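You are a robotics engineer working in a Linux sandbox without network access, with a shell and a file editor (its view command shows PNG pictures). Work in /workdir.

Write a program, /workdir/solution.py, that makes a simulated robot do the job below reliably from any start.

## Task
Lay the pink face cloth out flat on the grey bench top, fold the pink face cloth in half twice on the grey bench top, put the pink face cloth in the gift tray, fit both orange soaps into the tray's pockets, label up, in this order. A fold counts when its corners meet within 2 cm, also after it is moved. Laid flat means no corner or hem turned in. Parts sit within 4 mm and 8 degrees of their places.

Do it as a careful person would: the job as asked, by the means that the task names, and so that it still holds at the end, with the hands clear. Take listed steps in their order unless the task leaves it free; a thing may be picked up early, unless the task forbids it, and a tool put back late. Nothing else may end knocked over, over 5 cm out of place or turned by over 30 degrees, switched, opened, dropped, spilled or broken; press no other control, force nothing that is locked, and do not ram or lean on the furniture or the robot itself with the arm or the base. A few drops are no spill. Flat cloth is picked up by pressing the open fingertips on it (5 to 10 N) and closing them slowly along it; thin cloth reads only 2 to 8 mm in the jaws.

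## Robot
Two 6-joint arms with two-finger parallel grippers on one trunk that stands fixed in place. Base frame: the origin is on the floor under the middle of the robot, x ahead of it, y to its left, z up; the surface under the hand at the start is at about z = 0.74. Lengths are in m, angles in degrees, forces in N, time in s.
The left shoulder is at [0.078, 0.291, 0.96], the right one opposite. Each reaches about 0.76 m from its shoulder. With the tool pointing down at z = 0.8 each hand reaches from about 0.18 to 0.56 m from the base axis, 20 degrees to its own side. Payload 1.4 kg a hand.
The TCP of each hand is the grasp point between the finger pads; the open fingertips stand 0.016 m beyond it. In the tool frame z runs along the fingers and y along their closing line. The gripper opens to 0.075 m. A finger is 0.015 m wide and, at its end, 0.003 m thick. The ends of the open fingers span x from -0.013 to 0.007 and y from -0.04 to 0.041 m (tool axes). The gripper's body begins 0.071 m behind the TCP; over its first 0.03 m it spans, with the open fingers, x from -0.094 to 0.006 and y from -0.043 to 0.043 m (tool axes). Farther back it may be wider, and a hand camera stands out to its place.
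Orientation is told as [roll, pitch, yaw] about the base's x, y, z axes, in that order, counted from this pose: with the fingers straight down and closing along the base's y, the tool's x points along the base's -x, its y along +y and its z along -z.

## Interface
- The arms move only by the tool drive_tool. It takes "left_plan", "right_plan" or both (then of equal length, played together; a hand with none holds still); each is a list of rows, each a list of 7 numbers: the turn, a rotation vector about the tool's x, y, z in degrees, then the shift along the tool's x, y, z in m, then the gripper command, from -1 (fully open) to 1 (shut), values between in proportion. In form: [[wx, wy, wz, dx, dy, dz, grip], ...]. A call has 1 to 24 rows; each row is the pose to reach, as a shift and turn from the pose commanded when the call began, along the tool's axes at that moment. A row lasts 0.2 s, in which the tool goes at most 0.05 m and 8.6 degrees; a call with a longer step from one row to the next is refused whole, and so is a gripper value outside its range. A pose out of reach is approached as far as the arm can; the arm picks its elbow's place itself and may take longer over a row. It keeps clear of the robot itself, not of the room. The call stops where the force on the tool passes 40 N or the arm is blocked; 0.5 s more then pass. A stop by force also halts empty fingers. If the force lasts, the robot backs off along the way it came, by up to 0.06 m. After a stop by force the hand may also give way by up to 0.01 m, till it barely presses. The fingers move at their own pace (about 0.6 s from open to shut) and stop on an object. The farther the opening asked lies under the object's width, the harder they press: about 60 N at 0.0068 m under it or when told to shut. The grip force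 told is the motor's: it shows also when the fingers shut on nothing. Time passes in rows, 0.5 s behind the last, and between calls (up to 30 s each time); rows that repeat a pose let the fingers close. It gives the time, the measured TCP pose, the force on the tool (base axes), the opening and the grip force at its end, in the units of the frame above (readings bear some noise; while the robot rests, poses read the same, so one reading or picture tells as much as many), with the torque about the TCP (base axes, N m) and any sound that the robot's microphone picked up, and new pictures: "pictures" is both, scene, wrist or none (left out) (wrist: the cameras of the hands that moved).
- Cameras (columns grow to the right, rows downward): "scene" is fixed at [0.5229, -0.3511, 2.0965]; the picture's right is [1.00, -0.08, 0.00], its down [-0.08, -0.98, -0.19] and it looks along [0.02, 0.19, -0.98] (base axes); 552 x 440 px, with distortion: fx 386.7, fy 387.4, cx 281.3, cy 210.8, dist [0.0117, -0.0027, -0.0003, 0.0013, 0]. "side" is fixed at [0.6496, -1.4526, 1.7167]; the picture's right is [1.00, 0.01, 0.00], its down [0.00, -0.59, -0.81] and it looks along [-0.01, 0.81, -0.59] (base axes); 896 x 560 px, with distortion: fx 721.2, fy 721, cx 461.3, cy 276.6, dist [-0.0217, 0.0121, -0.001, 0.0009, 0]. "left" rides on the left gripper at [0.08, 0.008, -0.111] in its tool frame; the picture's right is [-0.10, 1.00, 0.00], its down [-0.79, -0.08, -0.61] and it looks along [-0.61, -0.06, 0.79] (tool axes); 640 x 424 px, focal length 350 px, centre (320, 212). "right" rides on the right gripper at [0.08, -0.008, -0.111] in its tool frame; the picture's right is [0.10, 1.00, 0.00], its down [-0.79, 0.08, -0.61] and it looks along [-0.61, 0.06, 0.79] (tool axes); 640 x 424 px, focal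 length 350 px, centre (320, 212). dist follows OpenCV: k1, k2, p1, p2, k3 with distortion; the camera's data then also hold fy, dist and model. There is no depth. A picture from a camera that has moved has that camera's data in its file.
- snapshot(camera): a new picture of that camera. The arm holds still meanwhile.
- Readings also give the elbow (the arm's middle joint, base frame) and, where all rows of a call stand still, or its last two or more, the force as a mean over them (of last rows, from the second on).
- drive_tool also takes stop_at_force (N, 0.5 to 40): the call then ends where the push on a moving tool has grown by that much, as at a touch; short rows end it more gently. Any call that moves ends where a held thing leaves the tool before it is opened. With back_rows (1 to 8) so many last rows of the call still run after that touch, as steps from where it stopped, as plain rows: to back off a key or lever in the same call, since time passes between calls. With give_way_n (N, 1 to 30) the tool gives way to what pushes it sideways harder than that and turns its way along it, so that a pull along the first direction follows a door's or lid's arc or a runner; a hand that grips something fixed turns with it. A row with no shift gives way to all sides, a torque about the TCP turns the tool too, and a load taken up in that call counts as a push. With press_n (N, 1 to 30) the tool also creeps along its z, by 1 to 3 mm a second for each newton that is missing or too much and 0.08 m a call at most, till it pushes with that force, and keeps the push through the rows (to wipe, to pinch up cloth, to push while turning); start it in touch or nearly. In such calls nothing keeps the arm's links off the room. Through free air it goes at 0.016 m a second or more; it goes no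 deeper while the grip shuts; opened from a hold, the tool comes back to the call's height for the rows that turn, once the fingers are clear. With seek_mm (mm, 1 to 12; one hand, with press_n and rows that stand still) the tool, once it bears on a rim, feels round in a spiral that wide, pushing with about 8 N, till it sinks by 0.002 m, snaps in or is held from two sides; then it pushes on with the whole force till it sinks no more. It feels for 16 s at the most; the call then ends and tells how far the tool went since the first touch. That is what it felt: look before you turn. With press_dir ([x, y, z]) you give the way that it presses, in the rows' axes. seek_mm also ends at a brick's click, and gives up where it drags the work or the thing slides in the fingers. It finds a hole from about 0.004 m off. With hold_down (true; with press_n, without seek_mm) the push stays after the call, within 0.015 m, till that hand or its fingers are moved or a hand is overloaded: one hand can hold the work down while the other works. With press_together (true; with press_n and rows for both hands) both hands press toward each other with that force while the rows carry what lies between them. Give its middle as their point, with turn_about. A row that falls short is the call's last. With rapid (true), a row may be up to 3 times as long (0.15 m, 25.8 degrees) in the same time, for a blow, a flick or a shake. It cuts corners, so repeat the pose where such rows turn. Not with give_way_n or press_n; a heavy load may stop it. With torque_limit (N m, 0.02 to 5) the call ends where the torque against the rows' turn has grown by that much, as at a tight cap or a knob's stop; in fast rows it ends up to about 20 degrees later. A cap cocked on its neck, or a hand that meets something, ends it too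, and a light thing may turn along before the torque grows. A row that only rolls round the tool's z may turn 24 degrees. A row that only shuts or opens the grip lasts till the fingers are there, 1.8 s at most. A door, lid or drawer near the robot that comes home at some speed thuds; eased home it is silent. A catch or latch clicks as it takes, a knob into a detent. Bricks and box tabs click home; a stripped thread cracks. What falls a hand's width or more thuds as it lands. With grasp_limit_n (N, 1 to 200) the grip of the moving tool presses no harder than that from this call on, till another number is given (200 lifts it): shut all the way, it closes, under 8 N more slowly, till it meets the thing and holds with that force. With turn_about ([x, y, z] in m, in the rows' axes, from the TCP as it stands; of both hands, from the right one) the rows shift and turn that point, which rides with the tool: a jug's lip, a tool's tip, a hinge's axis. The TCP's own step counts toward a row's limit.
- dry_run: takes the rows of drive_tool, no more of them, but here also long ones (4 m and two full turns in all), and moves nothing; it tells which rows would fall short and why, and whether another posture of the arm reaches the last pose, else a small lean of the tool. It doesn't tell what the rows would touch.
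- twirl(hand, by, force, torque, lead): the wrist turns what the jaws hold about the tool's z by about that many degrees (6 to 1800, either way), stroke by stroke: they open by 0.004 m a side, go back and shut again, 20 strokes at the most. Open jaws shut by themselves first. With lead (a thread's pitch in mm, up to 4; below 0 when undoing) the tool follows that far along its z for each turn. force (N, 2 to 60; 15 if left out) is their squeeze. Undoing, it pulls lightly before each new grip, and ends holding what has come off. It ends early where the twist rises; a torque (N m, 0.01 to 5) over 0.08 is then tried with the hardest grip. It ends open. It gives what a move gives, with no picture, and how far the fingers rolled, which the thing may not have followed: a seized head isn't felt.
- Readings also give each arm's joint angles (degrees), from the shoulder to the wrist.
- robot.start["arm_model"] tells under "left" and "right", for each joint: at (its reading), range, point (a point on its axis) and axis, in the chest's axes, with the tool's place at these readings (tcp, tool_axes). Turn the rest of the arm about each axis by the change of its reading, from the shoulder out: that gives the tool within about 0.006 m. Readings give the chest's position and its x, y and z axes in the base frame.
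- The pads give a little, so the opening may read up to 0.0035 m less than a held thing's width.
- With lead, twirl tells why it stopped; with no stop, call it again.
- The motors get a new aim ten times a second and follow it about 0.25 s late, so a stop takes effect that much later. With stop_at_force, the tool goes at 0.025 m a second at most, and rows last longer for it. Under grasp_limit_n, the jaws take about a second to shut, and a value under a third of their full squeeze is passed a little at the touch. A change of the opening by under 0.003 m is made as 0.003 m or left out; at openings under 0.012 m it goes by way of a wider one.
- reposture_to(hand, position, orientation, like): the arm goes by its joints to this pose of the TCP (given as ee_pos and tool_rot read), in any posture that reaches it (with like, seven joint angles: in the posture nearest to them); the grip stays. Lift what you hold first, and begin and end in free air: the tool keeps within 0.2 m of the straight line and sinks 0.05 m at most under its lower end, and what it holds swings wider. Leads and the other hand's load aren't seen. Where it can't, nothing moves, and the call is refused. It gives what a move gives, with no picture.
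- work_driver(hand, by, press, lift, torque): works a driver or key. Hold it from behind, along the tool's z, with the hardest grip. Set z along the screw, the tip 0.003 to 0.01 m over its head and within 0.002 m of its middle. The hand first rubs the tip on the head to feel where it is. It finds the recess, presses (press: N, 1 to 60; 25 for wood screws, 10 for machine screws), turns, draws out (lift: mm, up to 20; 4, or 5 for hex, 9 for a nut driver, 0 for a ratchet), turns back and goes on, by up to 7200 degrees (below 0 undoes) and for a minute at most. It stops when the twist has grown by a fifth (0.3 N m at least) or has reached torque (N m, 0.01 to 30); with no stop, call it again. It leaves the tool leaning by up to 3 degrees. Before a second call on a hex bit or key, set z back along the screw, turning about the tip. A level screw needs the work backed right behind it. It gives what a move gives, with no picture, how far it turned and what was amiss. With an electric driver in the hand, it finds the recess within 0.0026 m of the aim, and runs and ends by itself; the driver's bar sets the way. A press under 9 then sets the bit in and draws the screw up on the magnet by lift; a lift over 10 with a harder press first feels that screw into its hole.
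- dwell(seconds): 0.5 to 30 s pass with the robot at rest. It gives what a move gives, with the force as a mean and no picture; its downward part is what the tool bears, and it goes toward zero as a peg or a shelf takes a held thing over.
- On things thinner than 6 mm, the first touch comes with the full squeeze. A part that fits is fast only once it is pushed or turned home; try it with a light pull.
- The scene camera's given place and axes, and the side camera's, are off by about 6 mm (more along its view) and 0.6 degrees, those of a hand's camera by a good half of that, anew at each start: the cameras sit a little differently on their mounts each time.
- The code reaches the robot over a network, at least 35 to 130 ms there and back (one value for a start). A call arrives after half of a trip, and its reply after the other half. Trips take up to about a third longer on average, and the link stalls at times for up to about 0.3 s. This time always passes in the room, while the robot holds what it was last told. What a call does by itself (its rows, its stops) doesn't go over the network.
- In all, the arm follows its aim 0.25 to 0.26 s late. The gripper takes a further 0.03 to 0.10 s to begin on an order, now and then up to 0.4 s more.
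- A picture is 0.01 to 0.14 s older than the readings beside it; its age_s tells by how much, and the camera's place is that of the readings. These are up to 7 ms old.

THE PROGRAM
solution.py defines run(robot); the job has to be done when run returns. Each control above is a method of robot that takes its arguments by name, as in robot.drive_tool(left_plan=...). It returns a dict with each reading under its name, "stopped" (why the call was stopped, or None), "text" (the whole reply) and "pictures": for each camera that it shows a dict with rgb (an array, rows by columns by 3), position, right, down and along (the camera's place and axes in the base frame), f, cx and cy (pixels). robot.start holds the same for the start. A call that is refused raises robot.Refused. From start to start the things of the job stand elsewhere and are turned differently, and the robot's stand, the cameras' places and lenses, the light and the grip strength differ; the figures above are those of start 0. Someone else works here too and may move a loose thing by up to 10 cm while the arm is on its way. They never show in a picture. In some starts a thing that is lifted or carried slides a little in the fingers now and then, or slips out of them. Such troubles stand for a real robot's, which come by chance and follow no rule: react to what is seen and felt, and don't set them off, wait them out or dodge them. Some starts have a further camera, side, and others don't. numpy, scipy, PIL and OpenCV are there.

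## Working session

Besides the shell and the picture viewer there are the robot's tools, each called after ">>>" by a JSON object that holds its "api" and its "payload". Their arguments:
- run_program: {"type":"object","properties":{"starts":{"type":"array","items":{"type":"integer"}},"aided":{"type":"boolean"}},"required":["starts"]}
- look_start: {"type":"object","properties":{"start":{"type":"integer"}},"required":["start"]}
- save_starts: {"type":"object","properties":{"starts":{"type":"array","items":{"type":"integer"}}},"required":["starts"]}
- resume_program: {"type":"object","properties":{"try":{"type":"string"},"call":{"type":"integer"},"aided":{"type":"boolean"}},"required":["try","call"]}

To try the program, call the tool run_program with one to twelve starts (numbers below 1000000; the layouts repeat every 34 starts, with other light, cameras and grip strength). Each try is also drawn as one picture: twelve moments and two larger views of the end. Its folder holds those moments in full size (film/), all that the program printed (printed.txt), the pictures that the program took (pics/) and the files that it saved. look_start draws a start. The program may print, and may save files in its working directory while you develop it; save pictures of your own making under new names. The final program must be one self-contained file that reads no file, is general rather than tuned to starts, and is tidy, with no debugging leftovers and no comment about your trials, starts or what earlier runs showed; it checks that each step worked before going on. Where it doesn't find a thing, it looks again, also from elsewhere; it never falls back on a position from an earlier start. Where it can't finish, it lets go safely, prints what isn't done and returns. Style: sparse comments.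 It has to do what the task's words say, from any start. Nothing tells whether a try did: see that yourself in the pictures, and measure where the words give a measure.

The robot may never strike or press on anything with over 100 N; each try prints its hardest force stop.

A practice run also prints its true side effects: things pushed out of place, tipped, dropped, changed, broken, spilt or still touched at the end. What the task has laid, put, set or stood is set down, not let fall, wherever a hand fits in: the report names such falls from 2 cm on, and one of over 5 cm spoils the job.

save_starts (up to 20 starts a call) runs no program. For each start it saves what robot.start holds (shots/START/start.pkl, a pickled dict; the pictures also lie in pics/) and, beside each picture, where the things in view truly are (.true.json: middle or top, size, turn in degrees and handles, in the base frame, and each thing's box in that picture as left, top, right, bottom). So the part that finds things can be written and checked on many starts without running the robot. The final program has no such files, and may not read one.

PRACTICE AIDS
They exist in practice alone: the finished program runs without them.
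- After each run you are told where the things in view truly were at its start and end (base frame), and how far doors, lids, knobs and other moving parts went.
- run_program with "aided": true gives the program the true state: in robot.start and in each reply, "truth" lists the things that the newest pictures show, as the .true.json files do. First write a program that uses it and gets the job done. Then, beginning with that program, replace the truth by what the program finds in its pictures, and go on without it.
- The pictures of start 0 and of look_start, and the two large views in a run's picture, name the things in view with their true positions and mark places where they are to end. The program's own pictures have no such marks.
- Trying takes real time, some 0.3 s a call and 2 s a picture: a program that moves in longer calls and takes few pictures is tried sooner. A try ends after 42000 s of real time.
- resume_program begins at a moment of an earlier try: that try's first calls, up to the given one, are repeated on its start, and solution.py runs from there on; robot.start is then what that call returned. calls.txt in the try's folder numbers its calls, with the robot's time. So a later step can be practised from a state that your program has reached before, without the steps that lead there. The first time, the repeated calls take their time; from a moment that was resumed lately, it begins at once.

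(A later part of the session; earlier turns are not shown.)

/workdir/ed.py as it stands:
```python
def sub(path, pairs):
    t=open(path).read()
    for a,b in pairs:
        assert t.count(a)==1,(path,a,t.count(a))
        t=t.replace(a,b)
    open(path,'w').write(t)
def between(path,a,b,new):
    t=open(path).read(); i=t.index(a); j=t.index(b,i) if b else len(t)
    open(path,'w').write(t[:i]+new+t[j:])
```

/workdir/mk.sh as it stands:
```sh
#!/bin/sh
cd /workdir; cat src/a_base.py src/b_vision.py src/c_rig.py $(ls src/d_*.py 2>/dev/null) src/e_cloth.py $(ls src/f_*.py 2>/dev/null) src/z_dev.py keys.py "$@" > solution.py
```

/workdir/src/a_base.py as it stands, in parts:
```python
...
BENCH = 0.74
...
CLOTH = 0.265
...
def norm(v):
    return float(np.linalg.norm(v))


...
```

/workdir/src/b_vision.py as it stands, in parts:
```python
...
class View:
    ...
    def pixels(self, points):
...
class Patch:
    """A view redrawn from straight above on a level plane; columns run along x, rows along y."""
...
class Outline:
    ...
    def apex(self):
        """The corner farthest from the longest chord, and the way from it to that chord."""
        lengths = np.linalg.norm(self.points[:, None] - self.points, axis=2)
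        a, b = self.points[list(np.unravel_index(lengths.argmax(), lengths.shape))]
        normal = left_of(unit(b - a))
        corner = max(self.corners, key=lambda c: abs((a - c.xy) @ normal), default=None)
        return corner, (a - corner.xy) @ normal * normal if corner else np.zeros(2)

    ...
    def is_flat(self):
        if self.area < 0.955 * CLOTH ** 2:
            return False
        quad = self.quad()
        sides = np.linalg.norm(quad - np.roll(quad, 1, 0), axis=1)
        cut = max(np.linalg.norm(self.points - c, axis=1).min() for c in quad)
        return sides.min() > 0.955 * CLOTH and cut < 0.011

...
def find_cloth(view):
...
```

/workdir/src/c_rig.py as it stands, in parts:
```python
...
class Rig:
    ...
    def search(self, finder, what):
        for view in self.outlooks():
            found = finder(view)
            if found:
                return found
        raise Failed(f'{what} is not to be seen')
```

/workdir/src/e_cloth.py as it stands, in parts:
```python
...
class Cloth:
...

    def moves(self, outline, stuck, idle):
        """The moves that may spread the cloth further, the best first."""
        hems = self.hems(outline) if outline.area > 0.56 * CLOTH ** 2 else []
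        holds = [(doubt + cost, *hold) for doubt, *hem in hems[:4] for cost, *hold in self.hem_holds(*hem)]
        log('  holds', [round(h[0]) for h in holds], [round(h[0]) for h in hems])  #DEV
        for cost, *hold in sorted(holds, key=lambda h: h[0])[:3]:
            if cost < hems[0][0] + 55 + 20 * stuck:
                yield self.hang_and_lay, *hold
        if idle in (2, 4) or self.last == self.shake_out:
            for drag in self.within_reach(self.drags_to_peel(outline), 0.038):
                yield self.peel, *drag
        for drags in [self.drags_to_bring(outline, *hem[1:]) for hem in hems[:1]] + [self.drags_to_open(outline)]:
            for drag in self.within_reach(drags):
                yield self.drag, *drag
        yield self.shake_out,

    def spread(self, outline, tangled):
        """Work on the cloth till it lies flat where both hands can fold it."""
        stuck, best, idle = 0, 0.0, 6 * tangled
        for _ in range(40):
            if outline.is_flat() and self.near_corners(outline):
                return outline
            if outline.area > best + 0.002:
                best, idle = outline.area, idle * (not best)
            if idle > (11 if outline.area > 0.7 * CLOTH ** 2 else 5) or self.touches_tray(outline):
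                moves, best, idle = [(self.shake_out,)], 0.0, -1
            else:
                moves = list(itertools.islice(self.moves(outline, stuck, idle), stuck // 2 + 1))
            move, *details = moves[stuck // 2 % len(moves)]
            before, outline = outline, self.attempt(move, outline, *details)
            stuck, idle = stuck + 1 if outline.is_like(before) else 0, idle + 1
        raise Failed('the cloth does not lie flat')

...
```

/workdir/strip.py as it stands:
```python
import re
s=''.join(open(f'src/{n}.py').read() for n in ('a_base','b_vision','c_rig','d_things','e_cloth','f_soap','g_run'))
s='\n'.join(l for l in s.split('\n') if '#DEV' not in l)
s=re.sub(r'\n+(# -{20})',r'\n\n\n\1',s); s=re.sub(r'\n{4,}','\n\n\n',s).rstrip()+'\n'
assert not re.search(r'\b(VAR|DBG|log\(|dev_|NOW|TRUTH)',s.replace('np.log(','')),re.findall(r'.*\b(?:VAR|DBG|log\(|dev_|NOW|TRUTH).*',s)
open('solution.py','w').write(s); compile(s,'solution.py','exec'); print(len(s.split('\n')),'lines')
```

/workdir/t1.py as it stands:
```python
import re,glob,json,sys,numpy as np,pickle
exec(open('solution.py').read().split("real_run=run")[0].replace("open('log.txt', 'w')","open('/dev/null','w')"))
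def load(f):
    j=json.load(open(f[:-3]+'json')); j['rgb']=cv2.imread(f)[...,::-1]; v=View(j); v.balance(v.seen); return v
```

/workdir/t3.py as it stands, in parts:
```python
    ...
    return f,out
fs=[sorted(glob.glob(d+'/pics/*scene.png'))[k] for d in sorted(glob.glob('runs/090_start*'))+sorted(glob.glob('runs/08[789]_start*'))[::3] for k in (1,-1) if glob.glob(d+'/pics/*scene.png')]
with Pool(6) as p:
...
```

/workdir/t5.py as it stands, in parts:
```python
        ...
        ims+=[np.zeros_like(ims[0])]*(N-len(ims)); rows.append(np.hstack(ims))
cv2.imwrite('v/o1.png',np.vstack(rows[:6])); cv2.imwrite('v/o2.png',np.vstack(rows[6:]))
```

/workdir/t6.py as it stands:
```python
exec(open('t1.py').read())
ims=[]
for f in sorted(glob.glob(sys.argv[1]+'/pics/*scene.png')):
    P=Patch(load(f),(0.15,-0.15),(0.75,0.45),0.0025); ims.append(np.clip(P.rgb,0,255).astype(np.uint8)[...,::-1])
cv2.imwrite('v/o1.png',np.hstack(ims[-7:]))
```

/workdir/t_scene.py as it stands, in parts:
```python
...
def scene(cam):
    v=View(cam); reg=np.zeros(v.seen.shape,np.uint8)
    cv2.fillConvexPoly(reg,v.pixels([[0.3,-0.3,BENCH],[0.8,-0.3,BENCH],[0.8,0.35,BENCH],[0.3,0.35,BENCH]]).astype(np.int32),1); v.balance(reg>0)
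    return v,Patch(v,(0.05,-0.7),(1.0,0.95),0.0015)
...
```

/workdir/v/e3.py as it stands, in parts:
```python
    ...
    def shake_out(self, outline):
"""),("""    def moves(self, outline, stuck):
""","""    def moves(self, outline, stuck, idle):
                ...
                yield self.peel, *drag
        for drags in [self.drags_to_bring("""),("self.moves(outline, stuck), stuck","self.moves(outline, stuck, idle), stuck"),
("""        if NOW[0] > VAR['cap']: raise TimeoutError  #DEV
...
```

```bash
cd /workdir; python3 m2.py; grep -n "def dev_state" -A28 src/z_dev.py; python3 t6.py runs/097_start400; ls runs/097_start400/pics | wc -l
```

```text
24 68
[  0.8 -11.9   6.3 -13.4 -10.8  -0.6 -11.8   3.7  -0.8   6.5 -12.5  -1.4
 -14.2   2.2  -2.5  -1.6] [4.7 3.5 4.9 4.  3.3 5.3 3.5 6.  6.3 5.5 4.7 5.7 5.2 5.2 7.  6.6]
[  3.2 -10.3   6.6 -12.7  -9.4  -2.6  -9.6   0.6   2.9   3.6  -9.2  -2.9
 -10.4  -1.1   3.7  -4.3] [5.1 3.8 4.6 3.6 3.5 5.7 3.5 5.4 4.8 5.3 5.  5.6 4.7 5.3 6.4 5.9]
new
-2 0.90/0.76/0.68 0.90/0.78/0.70 0.87/0.78/0.66 0.78/0.77/0.58 0.65/0.73/0.46
0 0.94/0.78/0.72 0.95/0.80/0.75 0.92/0.81/0.73 0.83/0.80/0.64 0.69/0.77/0.52
2 0.94/0.75/0.70 0.94/0.77/0.72 0.90/0.78/0.70 0.82/0.78/0.63 0.71/0.76/0.53
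4 0.88/0.70/0.65 0.86/0.72/0.64 0.82/0.74/0.62 0.76/0.74/0.58 0.65/0.73/0.49
old
-2 0.89/0.58/0.53 0.92/0.63/0.59 0.92/0.66/0.62 0.89/0.69/0.63 0.83/0.70/0.61
0 0.88/0.56/0.52 0.91/0.60/0.57 0.90/0.63/0.59 0.87/0.66/0.59 0.80/0.68/0.57
2 0.81/0.54/0.48 0.84/0.58/0.52 0.83/0.61/0.54 0.79/0.62/0.53 0.72/0.63/0.49
4 0.67/0.50/0.42 0.69/0.54/0.44 0.68/0.56/0.44 0.64/0.57/0.43 0.55/0.57/0.37
54:def dev_state(tag, u, v):
55-    c = TRUTH['pink face cloth']; oc = np.array(c['own_corners']); B = np.array([u, v]); P = VAR.get('pairs')
56-    if not P: return
57-    r = lambda a: np.round(np.asarray(a) * 1000).astype(int).tolist()
58-    A, Bq, C, D = P['right'][1], P['right'][0], P['left'][0], P['left'][1]
59-    d = lambda i, j: r(B @ (oc[i, :2] - oc[j, :2]))
60-    far = norm(oc[A, :2] - oc[D, :2]) > 0.15
61-    log('ST', tag, f"B-A{d(Bq, A)} C-D{d(C, D)}" if far else f"B{d(Bq, A)} C{d(C, A)} D{d(D, A)} max={round(1000 * max(norm(a[:2] - b[:2]) for a in oc for b in oc))}",
62-        'z', r(oc[[A, Bq, C, D], 2] - BENCH), 'A', r(B @ oc[A, :2]), *(['D', r(B @ oc[D, :2])] if far else []), 'top', r(c['top_z'] - BENCH), f't={NOW[0]:.0f}')
63-    SHOTS.append((NOW[0], tag, oc[[A, Bq, C, D]].tolist())); __import__('json').dump(SHOTS, open('shots.json', 'w'))
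64-SHOTS = []
65-dev_gaps = dev_state
66-def dev_track(tag, job, u, v):
67-    """own corners (ordered as at the flat look) and fingertips, in u, v"""
68-    oc = np.array(TRUTH['pink face cloth']['own_corners'])[VAR['order']]; B = np.array([u, v])
69-    r = lambda a: np.round(np.asarray(a) * 1000).astype(int).tolist()
70-    f = lambda p: r(np.r_[B @ p[:2], p[2] - BENCH])
71-    log('TR', tag, 'L tip', f(tips(*job.rig.pose('left'))), 'C', f(oc[0]), 'D', f(oc[3]), 'sh', r(B @ job.shift['left']), '| R tip', f(tips(*job.rig.pose('right'))), 'B', f(oc[1]), 'A', f(oc[2]), 'sh', r(B @ job.shift['right']), 'top', r(TRUTH['pink face cloth']['top_z'] - BENCH))
72-def dev_order(quad):
73-    oc = np.array(TRUTH['pink face cloth']['own_corners'])[:, :2]
74-    VAR['order'] = k = [int(np.argmin(np.linalg.norm((oc - oc.mean(0)) - (q - quad.mean(0)), axis=1))) for q in quad]
75-    VAR['pairs'] = dict(left=(k[0], k[3]), right=(k[1], k[2]))
76-def dev_bite(job, spots, u, v):
77-    job.rig.stay(HANDS, pictures='wrist'); dev_reply(job.rig.robot.snapshot(camera='scene')); dev_track('pinch', job, u, v)
78-    oc = np.array(TRUTH['pink face cloth']['own_corners'])[VAR['order']]
79-    log('BITE', *[f"{h[0]} gauged {(s.at - s.mark) @ u * 1000:.0f} true {265 - (oc[j, :2] - oc[i, :2]) @ u * 1000:.0f}" for (h, s), (i, j) in zip(spots.items(), ((0, 3), (1, 2)))])
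80-def dev_view(job, tag, hand, xy, way):
81-    P = VAR['pairs']; oc = np.array(TRUTH['pink face cloth']['own_corners'])[[P['right'][1], P['right'][0], P['left'][0], P['left'][1]]]
82-    rig = job.rig; pic = dict(rig.reply['pictures'][hand]); pic['rgb'] = np.asarray(pic['rgb'], np.uint8)
250
Traceback (most recent call last):
  File "/workdir/t6.py", line 4, in <module>
    P=Patch(load(f),(0.15,-0.15),(0.75,0.45),0.0025); ims.append(np.clip(P.rgb,0,255).astype(np.uint8)[...,::-1])
                                                                         ^^^^^
AttributeError: 'Patch' object has no attribute 'rgb'
```

```bash
cd /workdir; cat > t6b.py <<'E'
exec(open('t1.py').read())
ims=[]
for f in sorted(glob.glob(sys.argv[1]+'/pics/*scene.png')):
    P=Patch(load(f),(0.15,-0.15),(0.75,0.45),0.003); im=np.ascontiguousarray(np.clip(P.rgb,0,255).astype(np.uint8)[...,::-1])
    cv2.putText(im,f.split('/')[-1][:4],(2,14),0,0.5,(0,0,0),1); ims.append(im)
n=8
while len(ims)%n: ims.append(0*ims[0])
cv2.imwrite('v/o1.png',np.vstack([np.hstack(ims[i:i+n]) for i in range(0,len(ims),n)]))
E
python3 t6b.py runs/097_start400
```

```text
Traceback (most recent call last):
  File "/workdir/t6b.py", line 4, in <module>
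    P=Patch(load(f),(0.15,-0.15),(0.75,0.45),0.003); im=np.ascontiguousarray(np.clip(P.rgb,0,255).astype(np.uint8)[...,::-1])
                                                                                     ^^^^^
AttributeError: 'Patch' object has no attribute 'rgb'
```

View /workdir/v/o1.png

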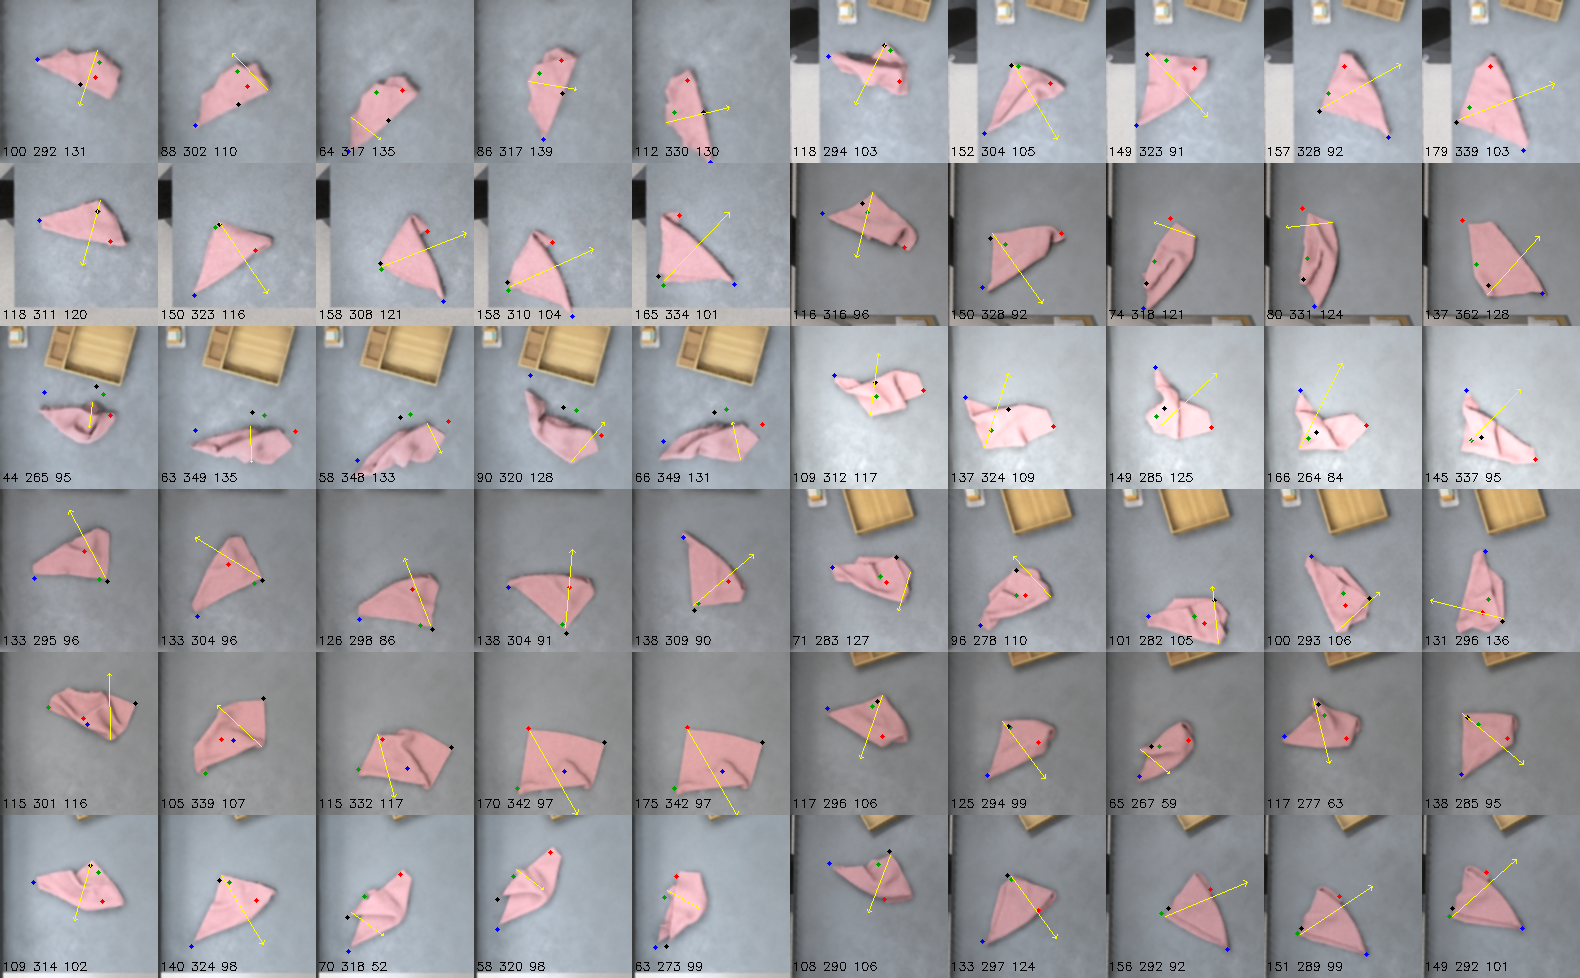

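```bash
cd /workdir; grep -n "class Patch" -A25 src/b_vision.py; cat t1.py
```

```text
80:class Patch:
81-    """A view redrawn from straight above on a level plane; columns run along x, rows along y."""
82-
83-    def __init__(self, view, low, high, res, z=BENCH + 0.003):
84-        self.low, self.res = np.array(low, float), res
85-        xs, ys = np.meshgrid(np.arange(low[0], high[0], res), np.arange(low[1], high[1], res))
86-        uv = view.pixels(np.stack([xs, ys, np.full_like(xs, z)], -1)).astype(np.float32)
87-        rgb = cv2.remap(view.rgb, uv, None, cv2.INTER_LINEAR, borderMode=cv2.BORDER_REPLICATE)
88-        self.seen = cv2.remap(view.seen, uv, None, cv2.INTER_NEAREST) > 0
89-        self.xy = np.stack([xs, ys], -1)
90-        rgb = cv2.GaussianBlur(rgb, (0, 0), 0.8)
91-        self.glare = rgb[..., 0] > 249
92-        rgb = rgb * (view.grey[1] / view.grey)
93-        self.light = rgb[..., 1] / view.grey[1]
94-        self.red = (rgb[..., 0] - rgb[..., 1]) / (rgb[..., 1] + 12)
95-        self.yellow = (rgb[..., 1] - rgb[..., 2]) / (rgb[..., 1] + 12)
96-        self.rgb = rgb  #DEV
97-
98-    def place(self, px):
99-        return self.low + np.asarray(px, float) * self.res
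100-
101-    def pink(self):
102-        level = np.where(self.yellow < 0.03 + 0.4 * self.red, self.red, 0).astype(np.float32)
103-        size = int(0.03 / self.res) | 1
104-        smooth = cv2.blur(level, (size // 5 | 1, size // 5 | 1))
105-        peak = cv2.dilate(smooth, np.ones((size, size), np.uint8))
import re,glob,json,sys,numpy as np,pickle
exec(open('solution.py').read().split("real_run=run")[0].replace("open('log.txt', 'w')","open('/dev/null','w')"))
def load(f):
    j=json.load(open(f[:-3]+'json')); j['rgb']=cv2.imread(f)[...,::-1]; v=View(j); v.balance(v.seen); return v
```

```bash
cd /workdir; cat > t6b.py <<'E'
exec(open('t1.py').read())
def top(f,low,high,res):
    v=load(f); xs,ys=np.meshgrid(np.arange(low[0],high[0],res),np.arange(high[1],low[1],-res))
    uv=v.pixels(np.stack([xs,ys,np.full_like(xs,BENCH)],-1)).astype(np.float32)
    return cv2.remap(cv2.imread(f),uv,None,cv2.INTER_LINEAR)
ims=[]
for f in sorted(glob.glob(sys.argv[1]+'/pics/*scene.png')):
    im=top(f,(0.15,-0.15),(0.75,0.45),0.003)
    cv2.putText(im,f.split('/')[-1][:4],(2,14),0,0.5,(0,255,255),1); ims.append(im)
n=8
while len(ims)%n: ims.append(0*ims[0])
cv2.imwrite('v/o1.png',np.vstack([np.hstack(ims[i:i+n]) for i in range(0,len(ims),n)]))
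E
python3 t6b.py runs/097_start400
```

```text
(no output)
```

View /workdir/v/o1.png

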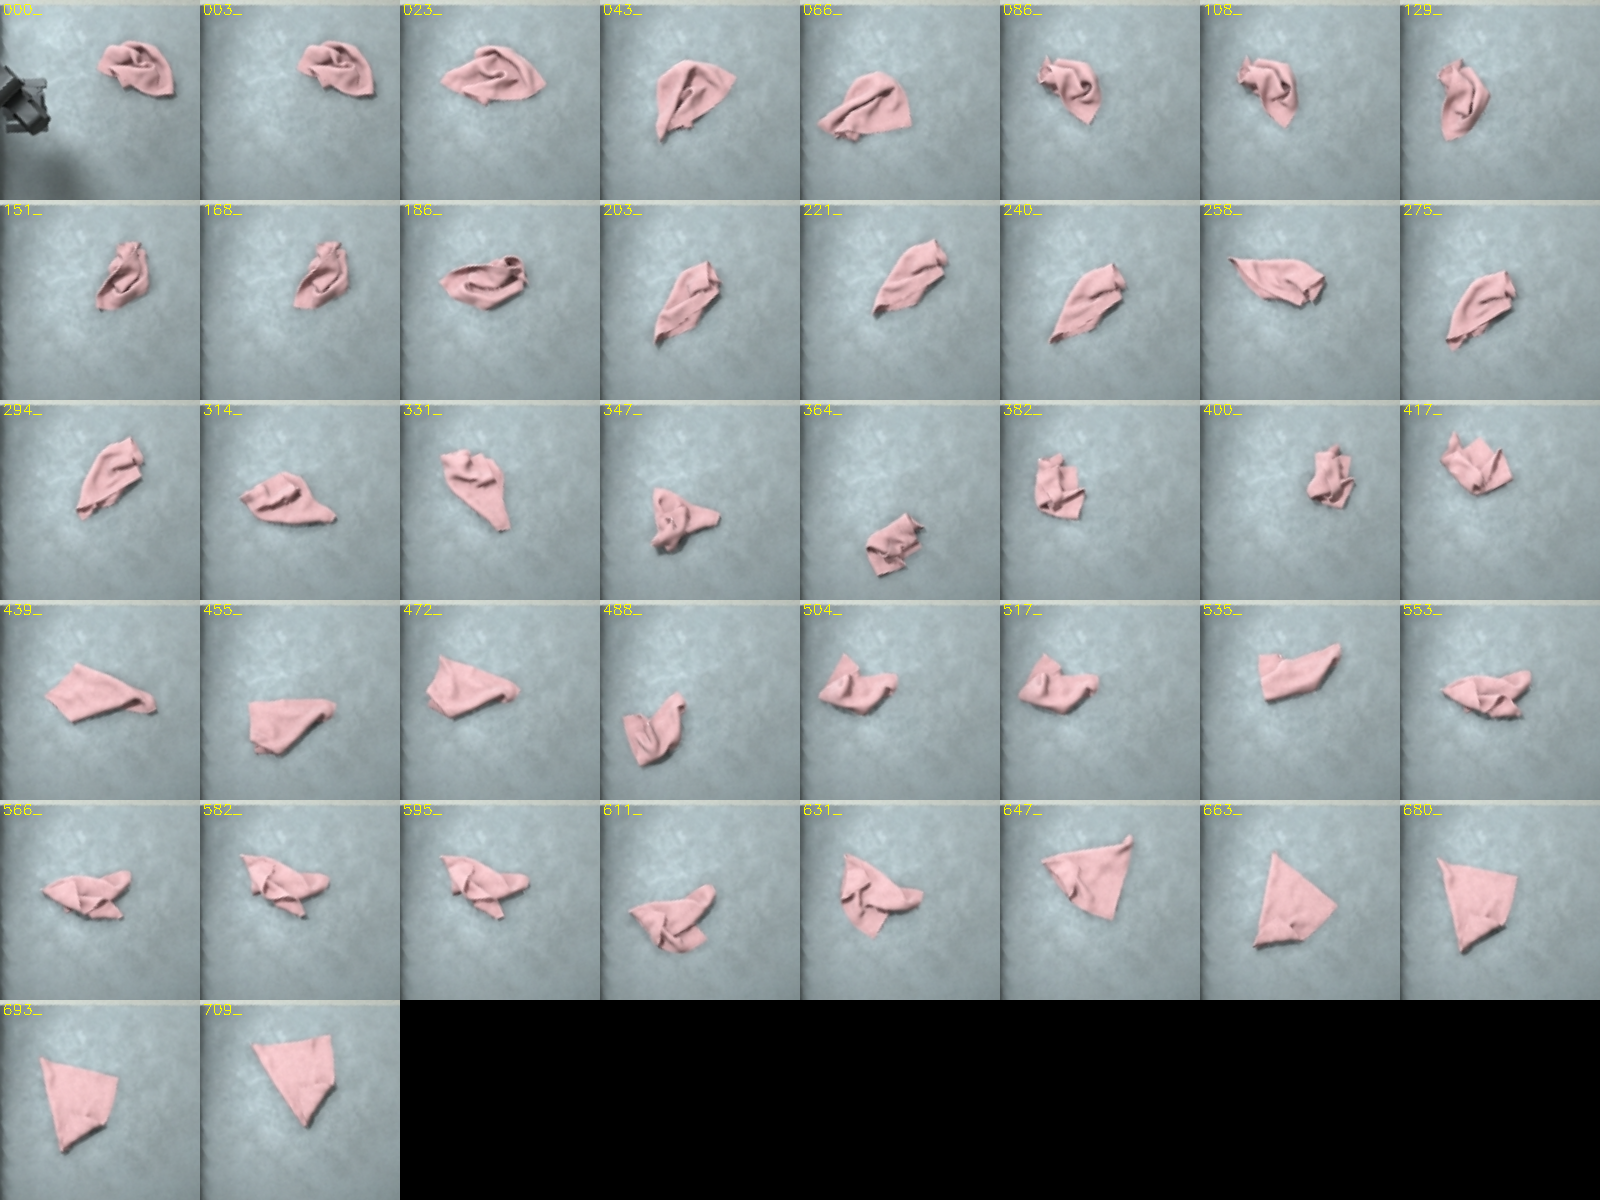

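```bash
cd /workdir; cat > t13.py <<'E'
exec(open('t1.py').read())
for d in sorted(glob.glob('runs/097_start*')):
    fs=sorted(glob.glob(d+'/pics/*scene.png'))[1:]
    best,idle,out,last=0,0,[],None
    for f in fs:
        try: o=find_cloth(load(f))
        except Exception as e: o=None; print(e)
        if o is None: out.append('?'); continue
        if o.is_flat(): out.append('FLAT'); break
        if o.area>best+0.002: best,idle=o.area,idle*(not best)
        tag=''
        if idle>(11 if o.area>0.7*CLOTH**2 else 5): tag='S'; best,idle=0,-1
        elif (idle in (2,4) or last=='S') and norm(o.apex()[1])>=0.1 and o.area<=0.6*CLOTH**2: tag='P'
        out.append(f"{f.split('/')[-1][:3]}:{o.area/CLOTH**2:.2f}{tag}"); idle+=1; last=tag
    print(d[-3:],*out)
E
python3 t13.py; grep -c PEEL runs/096_*/log.txt; grep -n "def dev_outline" -A8 src/z_dev.py
```

```text
400 003:0.36 023:0.47 043:0.48 066:0.49P 086:0.31 108:0.31 129:0.33 151:0.29S 168:0.29 186:0.37 203:0.35 221:0.36 240:0.37 258:0.37 275:0.35 294:0.36S 314:0.38P 331:0.41 347:0.29P 364:0.26 382:0.29 400:0.24 417:0.33S 439:0.45P 455:0.41 472:0.42P 488:0.33 504:0.31P 517:0.33 535:0.35S 553:0.33P 566:0.33 582:0.34P 595:0.34 611:0.40 631:0.45 647:0.53 663:0.54 680:0.54P 693:0.55 709:0.55P
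401 003:0.41 022:0.74 FLAT
402 003:0.39 023:0.78 044:0.82 FLAT
403 003:0.42 022:0.78 FLAT
404 003:0.44 022:0.80 FLAT
405 003:0.44 024:0.82 043:0.84 FLAT
406 003:0.47 023:0.67 042:0.83 FLAT
407 003:0.41 023:0.76 050:0.97 FLAT
408 003:0.42 024:0.78 FLAT
409 003:0.40 024:0.79 044:0.81 FLAT
410 003:0.36 023:0.76 047:0.77 FLAT
411 003:0.37 023:0.45 047:0.71 068:0.63 087:0.71 110:0.82 FLAT
runs/096_start272/log.txt:1
runs/096_start273/log.txt:0
runs/096_start274/log.txt:0
runs/096_start275/log.txt:1
runs/096_start276/log.txt:2
runs/096_start277/log.txt:1
runs/096_start278/log.txt:1
runs/096_start279/log.txt:1
runs/096_start280/log.txt:0
runs/096_start282/log.txt:1
runs/096_start283/log.txt:1
runs/096_start284/log.txt:1
21:def dev_outline(o):
22-    c = TRUTH.get('pink face cloth'); s = ''
23-    if c:
24-        oc = np.array(c['own_corners']); s = f"open={c['lies_open']} top={c['top_z']} oc={oc.round(3).tolist()}"
25-    log(f"LOOK t={NOW[0]:.0f}/{time.time() - T0:.0f} area={o.area / CLOTH ** 2:.2f} angles={[round(k.angle) for k in o.corners]} {s}")
26-def dev_gaps(tag, u, v):
27-    c = TRUTH.get('pink face cloth')
28-    if not c: return
29-    oc = np.array(c['own_corners']); B = np.array([u, v])
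```

```bash
cd /workdir; for f in runs/096_*/log.txt; do echo $f $(grep -E "^(OUT|PULL|PEEL|SHAKE|LAY|FOLD1|outline|LOOK)" $f | head -3); done | cut -c1-300 | head -3; grep -n "class Outline" -A95 src/d_things.py src/b_vision.py | cut -d- -f3- | head -130
```

```text
runs/096_start272/log.txt LOOK t=3/4 area=0.42 angles=[104, 121, 99, 71] open=0.41 top=0.791 oc=[[0.614, 0.257, 0.742], [0.493, 0.219, 0.745], [0.547, 0.137, 0.75], [0.703, 0.165, 0.743]] PULL left [0.486 0.232] [0.28 0.305] LOOK t=29/73 area=0.79 angles=[90, 135, 89, 94] open=0.79 top=0.764 oc=[[0.
runs/096_start273/log.txt LOOK t=3/4 area=0.44 angles=[109, 137, 96, 83] open=0.4 top=0.791 oc=[[0.512, 0.242, 0.743], [0.402, 0.179, 0.75], [0.48, 0.116, 0.748], [0.617, 0.178, 0.743]] PULL left [0.387 0.186] [0.31 0.03] LOOK t=39/88 area=0.84 angles=[95, 111, 105] open=0.78 top=0.78 oc=[[0.43, 0.2
runs/096_start274/log.txt LOOK t=3/3 area=0.38 angles=[99, 131, 97, 117] open=0.36 top=0.79 oc=[[0.685, 0.354, 0.743], [0.561, 0.329, 0.745], [0.607, 0.318, 0.764], [0.762, 0.249, 0.743]] PULL left [0.558 0.338] [0.28 0.27] LOOK t=30/81 area=0.78 angles=[97, 96, 131, 93] open=0.75 top=0.766 oc=[[0.4
src/b_vision.py:142:class Outline:
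    """The cloth's silhouette: points 2 mm apart, anticlockwise, and its corners."""

    STEP = 0.002

    def __init__(self, points):
        if cv2.contourArea(points.astype(np.float32), True) < 0:
            points = points[::-1]
        points = sum(np.roll(points, k, 0) for k in range(-2, 3)) / 5
        ring = np.vstack([points, points[:1]])
        run = np.r_[0, np.cumsum(np.linalg.norm(np.diff(ring, axis=0), axis=1))]
        at = np.arange(0, run[-1], self.STEP)
        self.points = np.c_[np.interp(at, run, ring[:, 0]), np.interp(at, run, ring[:, 1])]
        m = cv2.moments((self.points * 1000).astype(np.float32))
        self.area = m['m00'] / 1e6
        self.centre = np.array([m['m10'], m['m01']]) / m['m00'] / 1000
        self.corners = self.find_corners()

    def stretch(self, a, b):
        return self.points[np.arange(a, b + 1) % len(self.points)]

    def find_corners(self):
        pts = self.points
        ahead = np.roll(pts, -14, 0) - np.roll(pts, -3, 0)
        behind = np.roll(pts, 3, 0) - np.roll(pts, 14, 0)
        bend = wrap(np.degrees(np.arctan2(ahead[:, 1], ahead[:, 0]) - np.arctan2(behind[:, 1], behind[:, 0])))
        bend = sum(np.roll(bend, k) for k in range(-3, 4)) / 7
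        peak = np.max([np.roll(bend, k) for k in range(-12, 13)], 0)
        corners = []
        for i in np.flatnonzero((bend >= peak) & (bend > 38)):
            inward = unit(unit(ahead[i]) - unit(behind[i]))
            near = self.stretch(i - 6, i + 6)
            k = int(np.argmin(near @ inward))
            corners.append(Corner(i + k - 6, near[k], inward, 180 - bend[i]))
        return corners

    def between(self, a, b):
        return self.stretch(a.index, a.index + (b.index - a.index) % len(self.points))

    def bulge(self, a, b):
        """How far the outline strays from the straight line from corner a on to corner b."""
        return float(abs((self.between(a, b) - a.xy) @ left_of(unit(b.xy - a.xy))).max())

    def quad(self):
        """The four crossings of the sides of the enclosing rectangle, each side fitted by itself."""
        box = cv2.boxPoints(cv2.minAreaRect((self.points * 1000).astype(np.float32))) / 1000
        if cv2.contourArea(box.astype(np.float32), True) < 0:
            box = box[::-1]
        ends = [int(np.argmin(np.linalg.norm(self.points - c, axis=1))) for c in box]
        lines = []
        for a, b in zip(ends, ends[1:] + ends[:1]):
            side = self.stretch(a, a + (b - a) % len(self.points))
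            lines.append(fit_line(side[len(side) // 10:len(side) - len(side) // 10]))
        return np.array([crossing(lines[i - 1], lines[i]) for i in range(4)])

    def apex(self):
        """The corner farthest from the longest chord, and the way from it to that chord."""
        lengths = np.linalg.norm(self.points[:, None] - self.points, axis=2)
        a, b = self.points[list(np.unravel_index(lengths.argmax(), lengths.shape))]
        normal = left_of(unit(b - a))
        corner = max(self.corners, key=lambda c: abs((a - c.xy) @ normal), default=None)
        return corner, (a - corner.xy) @ normal * normal if corner else np.zeros(2)

    def is_like(self, other):
        return np.linalg.norm(self.points[::5, None] - other.points, axis=2).min(1).mean() < 0.005

    def is_flat(self):
        if self.area < 0.955 * CLOTH ** 2:
            return False
        quad = self.quad()
        sides = np.linalg.norm(quad - np.roll(quad, 1, 0), axis=1)
        cut = max(np.linalg.norm(self.points - c, axis=1).min() for c in quad)
        return sides.min() > 0.955 * CLOTH and cut < 0.011

    def is_folded(self, length, width):
        """Whether it is about a rectangle of these shares of the cloth's side."""
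        if not -0.04 < self.area / CLOTH ** 2 - length * width < 0.075:
            return False
        quad = self.quad()
        sides = np.sort(np.linalg.norm(quad - np.roll(quad, 1, 0), axis=1))
        return abs(sides - 0.01 - CLOTH * np.repeat([width, length], 2)).max() < 0.035


def find_cloth(view):
    patch = Patch(view, (0.05, -0.85), (1.0, 0.95), 0.0015)
    mask = cv2.morphologyEx(patch.pink(), cv2.MORPH_CLOSE, np.ones((3, 3), np.uint8))
    contours = cv2.findContours(mask, cv2.RETR_EXTERNAL, cv2.CHAIN_APPROX_NONE)[0]
    best, most = None, 0.03
    for contour in contours:
        if 0.006 < cv2.contourArea(contour) * patch.res ** 2 < 1.4 * CLOTH ** 2:
            inside = cv2.drawContours(np.zeros_like(mask), [contour], 0, 1, -1) > 0
            pinkness = np.percentile(patch.red[inside] - patch.yellow[inside], 80)
            if pinkness > most:
                best, most = contour, pinkness
    return None if best is None else Outline(patch.place(best[:, 0]))
```

```bash
cd /workdir; cat > t14.py <<'E'
import glob,re
for f in sorted(glob.glob('runs/0[6-9]*_start*/log.txt')):
    s=[]
    for l in open(f):
        if l.startswith('LOOK'):
            m=re.search(r'area=([\d.]+)',l); s.append(m.group(1)[1:] if m else '?')
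        elif l.startswith(('PULL','PEEL','SHAKE','LAY','FOLD1','FOLD2','STOW','UNPACK')): s.append({'PULL':'d','PEEL':'P','SHAKE':'S','LAY':'L','FOLD1':'F1','FOLD2':'F2','STOW':'ST','UNPACK':'U'}[l.split()[0]])
    t=' '.join(s); first=t.split('F1')[0]
    if 'P' in s: print(f[5:17],t)
    elif len(first.split())>13: print(f[5:17],first,'->F1' if 'F1' in s else 'END')
E
python3 t14.py | cut -c1-330; ls -d runs/0[6-9]*_start* | wc -l
```

```text
062_start681 .44 d .84 d .61 L .69 L .75 L .79 L .98 d .98 END
065_start342 .26 .38 d .44 d .45 d .29 d .30 d .30 d .31 END
080_start885 .42 d .81 L .81 L .81 d .59 L .59 L .77 L .78 S .41 d .41 d .40 d .41 d .44 d .41 d .45 d .47 d .53 d .49 d .50 END
085_start112 .43 d .62 d .83 L .86 L .87 d .87 d .82 d .88 L .95 L .13 d .79 L .14  ->F1
087_start119 .38 d .78 L .32 d .44 d .46 d .46 d .47 d .47 S .48 d .48 d .47 d .48 d .47 d .48 d .47 S .39 d .49 d .51 d .50 d .51 d .49 d .49 d .49 S .39 d .40 d .44 d .48 d .49 d .48 d .48 d .50 d .49 d .49 S .37 END
096_start272 .42 d .79 L .01 F1 .51 F2 .27 ST .26 S .37 P .56 d .63 d .74 d .71 L .77 L .85 d .85
096_start275 .38 d .52 d .76 d .76 L .83 L .83 L .01 F1 .51 F2 .27 ST .28 S .39 P .50 d .54
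096_start276 .49 d .74 L .01 F1 .52 F2 .27 ST .26 S .41 P .35 d .35 P .24 d .24 d .28 d .28 S .42
096_start277 .40 d .79 d .81 L .01 F1 .52 F2 .27 ST .27 S .37 P .61 d .71 d .70 d .72 d .75 d .80 L .01
096_start278 .41 d .78 L .00 F1 .51 F2 .27 ST .26 S .39 P .62 d .72 L .01
096_start279 .41 d .79 L .02 F1 .52 F2 .28 ST .27 S .40 d .46 d .47 d .34 d .34 d .35 d .41 d .40 S .38 P .39
096_start280 .43 d .44 d .60 d .60 L .60 L .60 L .92 L .00  ->F1
096_start282 .39 d .77 d .86 L .02 F1 .51 F2 .27 ST .27 S .38 P .63 L .63 L .63 d .68 L .98
096_start283 .41 d .80 L .01 F1 .51 F2 .27 ST .27 S .38 P .55 d .81 L .01
096_start284 .39 d .81 L .03 F1 .52 F2 .27 ST .27 S .35 d .44 d .54 d .52 d .52 P .53 d .38 d .44 d .44 S .44
323
```

```bash
cd /workdir; python3 - <<'E'
from ed import sub
sub('src/e_cloth.py',[("if idle in (2, 4) or self.last == self.shake_out:","if self.last == self.shake_out:"),
("def moves(self, outline, stuck, idle):","def moves(self, outline, stuck):"),
("self.moves(outline, stuck, idle)","self.moves(outline, stuck)")])
E
python3 strip.py; diff solution.py v/final_097.py; cp solution.py v/final_098.py; timeout 200 env W=0.0104 SEQ="[0,1,2,3,4,4,6]" python3 fake.py 4 | tail -3; cmp solution.py v/final_098.py; df -h /workdir | tail -1
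```

```text
2029 lines
1408c1408
<     def moves(self, outline, stuck):
---
>     def moves(self, outline, stuck, idle):
1415c1415
<         if self.last == self.shake_out:
---
>         if idle in (2, 4) or self.last == self.shake_out:
1434c1434
<                 moves = list(itertools.islice(self.moves(outline, stuck), stuck // 2 + 1))
---
>                 moves = list(itertools.islice(self.moves(outline, stuck, idle), stuck // 2 + 1))
Not done: fitting the soaps (a soap is not to be seen).
4 305.3999999999999
/dev/vda        252G  3.3G   78G   4% /
```

```bash
cd /workdir; ls runs/097_start401/film runs/097_start401/pics | tail -40 | tr '\n' ' '; ls runs/097_start401/film; cat src/g_run.py
```

```text
185_scene.json 185_scene.png 198_scene.json 198_scene.png 200_right.json 200_right.png 205_right.json 205_right.png 207_right.json 207_right.png 210_right.json 210_right.png 212_right.json 212_right.png 218_right.json 218_right.png 223_right.json 223_right.png 224_right.json 224_right.png 226_right.json 226_right.png 232_scene.json 232_scene.png 234_right.json 234_right.png 239_right.json 239_right.png 242_right.json 242_right.png 245_right.json 245_right.png 247_right.json 247_right.png 250_right.json 250_right.png 251_right.json 251_right.png 254_right.json 254_right.png 00_0s.png
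01_30s.png
02_46s.png
03_73s.png
04_90s.png
05_115s.png
06_138s.png
07_172s.png
08_213s.png
09_245s.png
10_287s.png
11_331s.png


def run(robot):
    rig = Rig(robot)
    cloth = Cloth(rig)
    soaps = Soaps(rig, cloth)
    left = ['folding the cloth and putting it in the tray', 'fitting the soaps']
    try:
        for step in (cloth.finish, soaps.fill):
            step()
            left.pop(0)
    except (Failed, robot.Refused) as why:
        print(f'Not done: {" and ".join(left)} ({why}).')
    try:
        cloth.let_go()
        rig.park()
    except (Failed, robot.Refused) as why:
        print(f'The hands could not be parked ({why}).')
```

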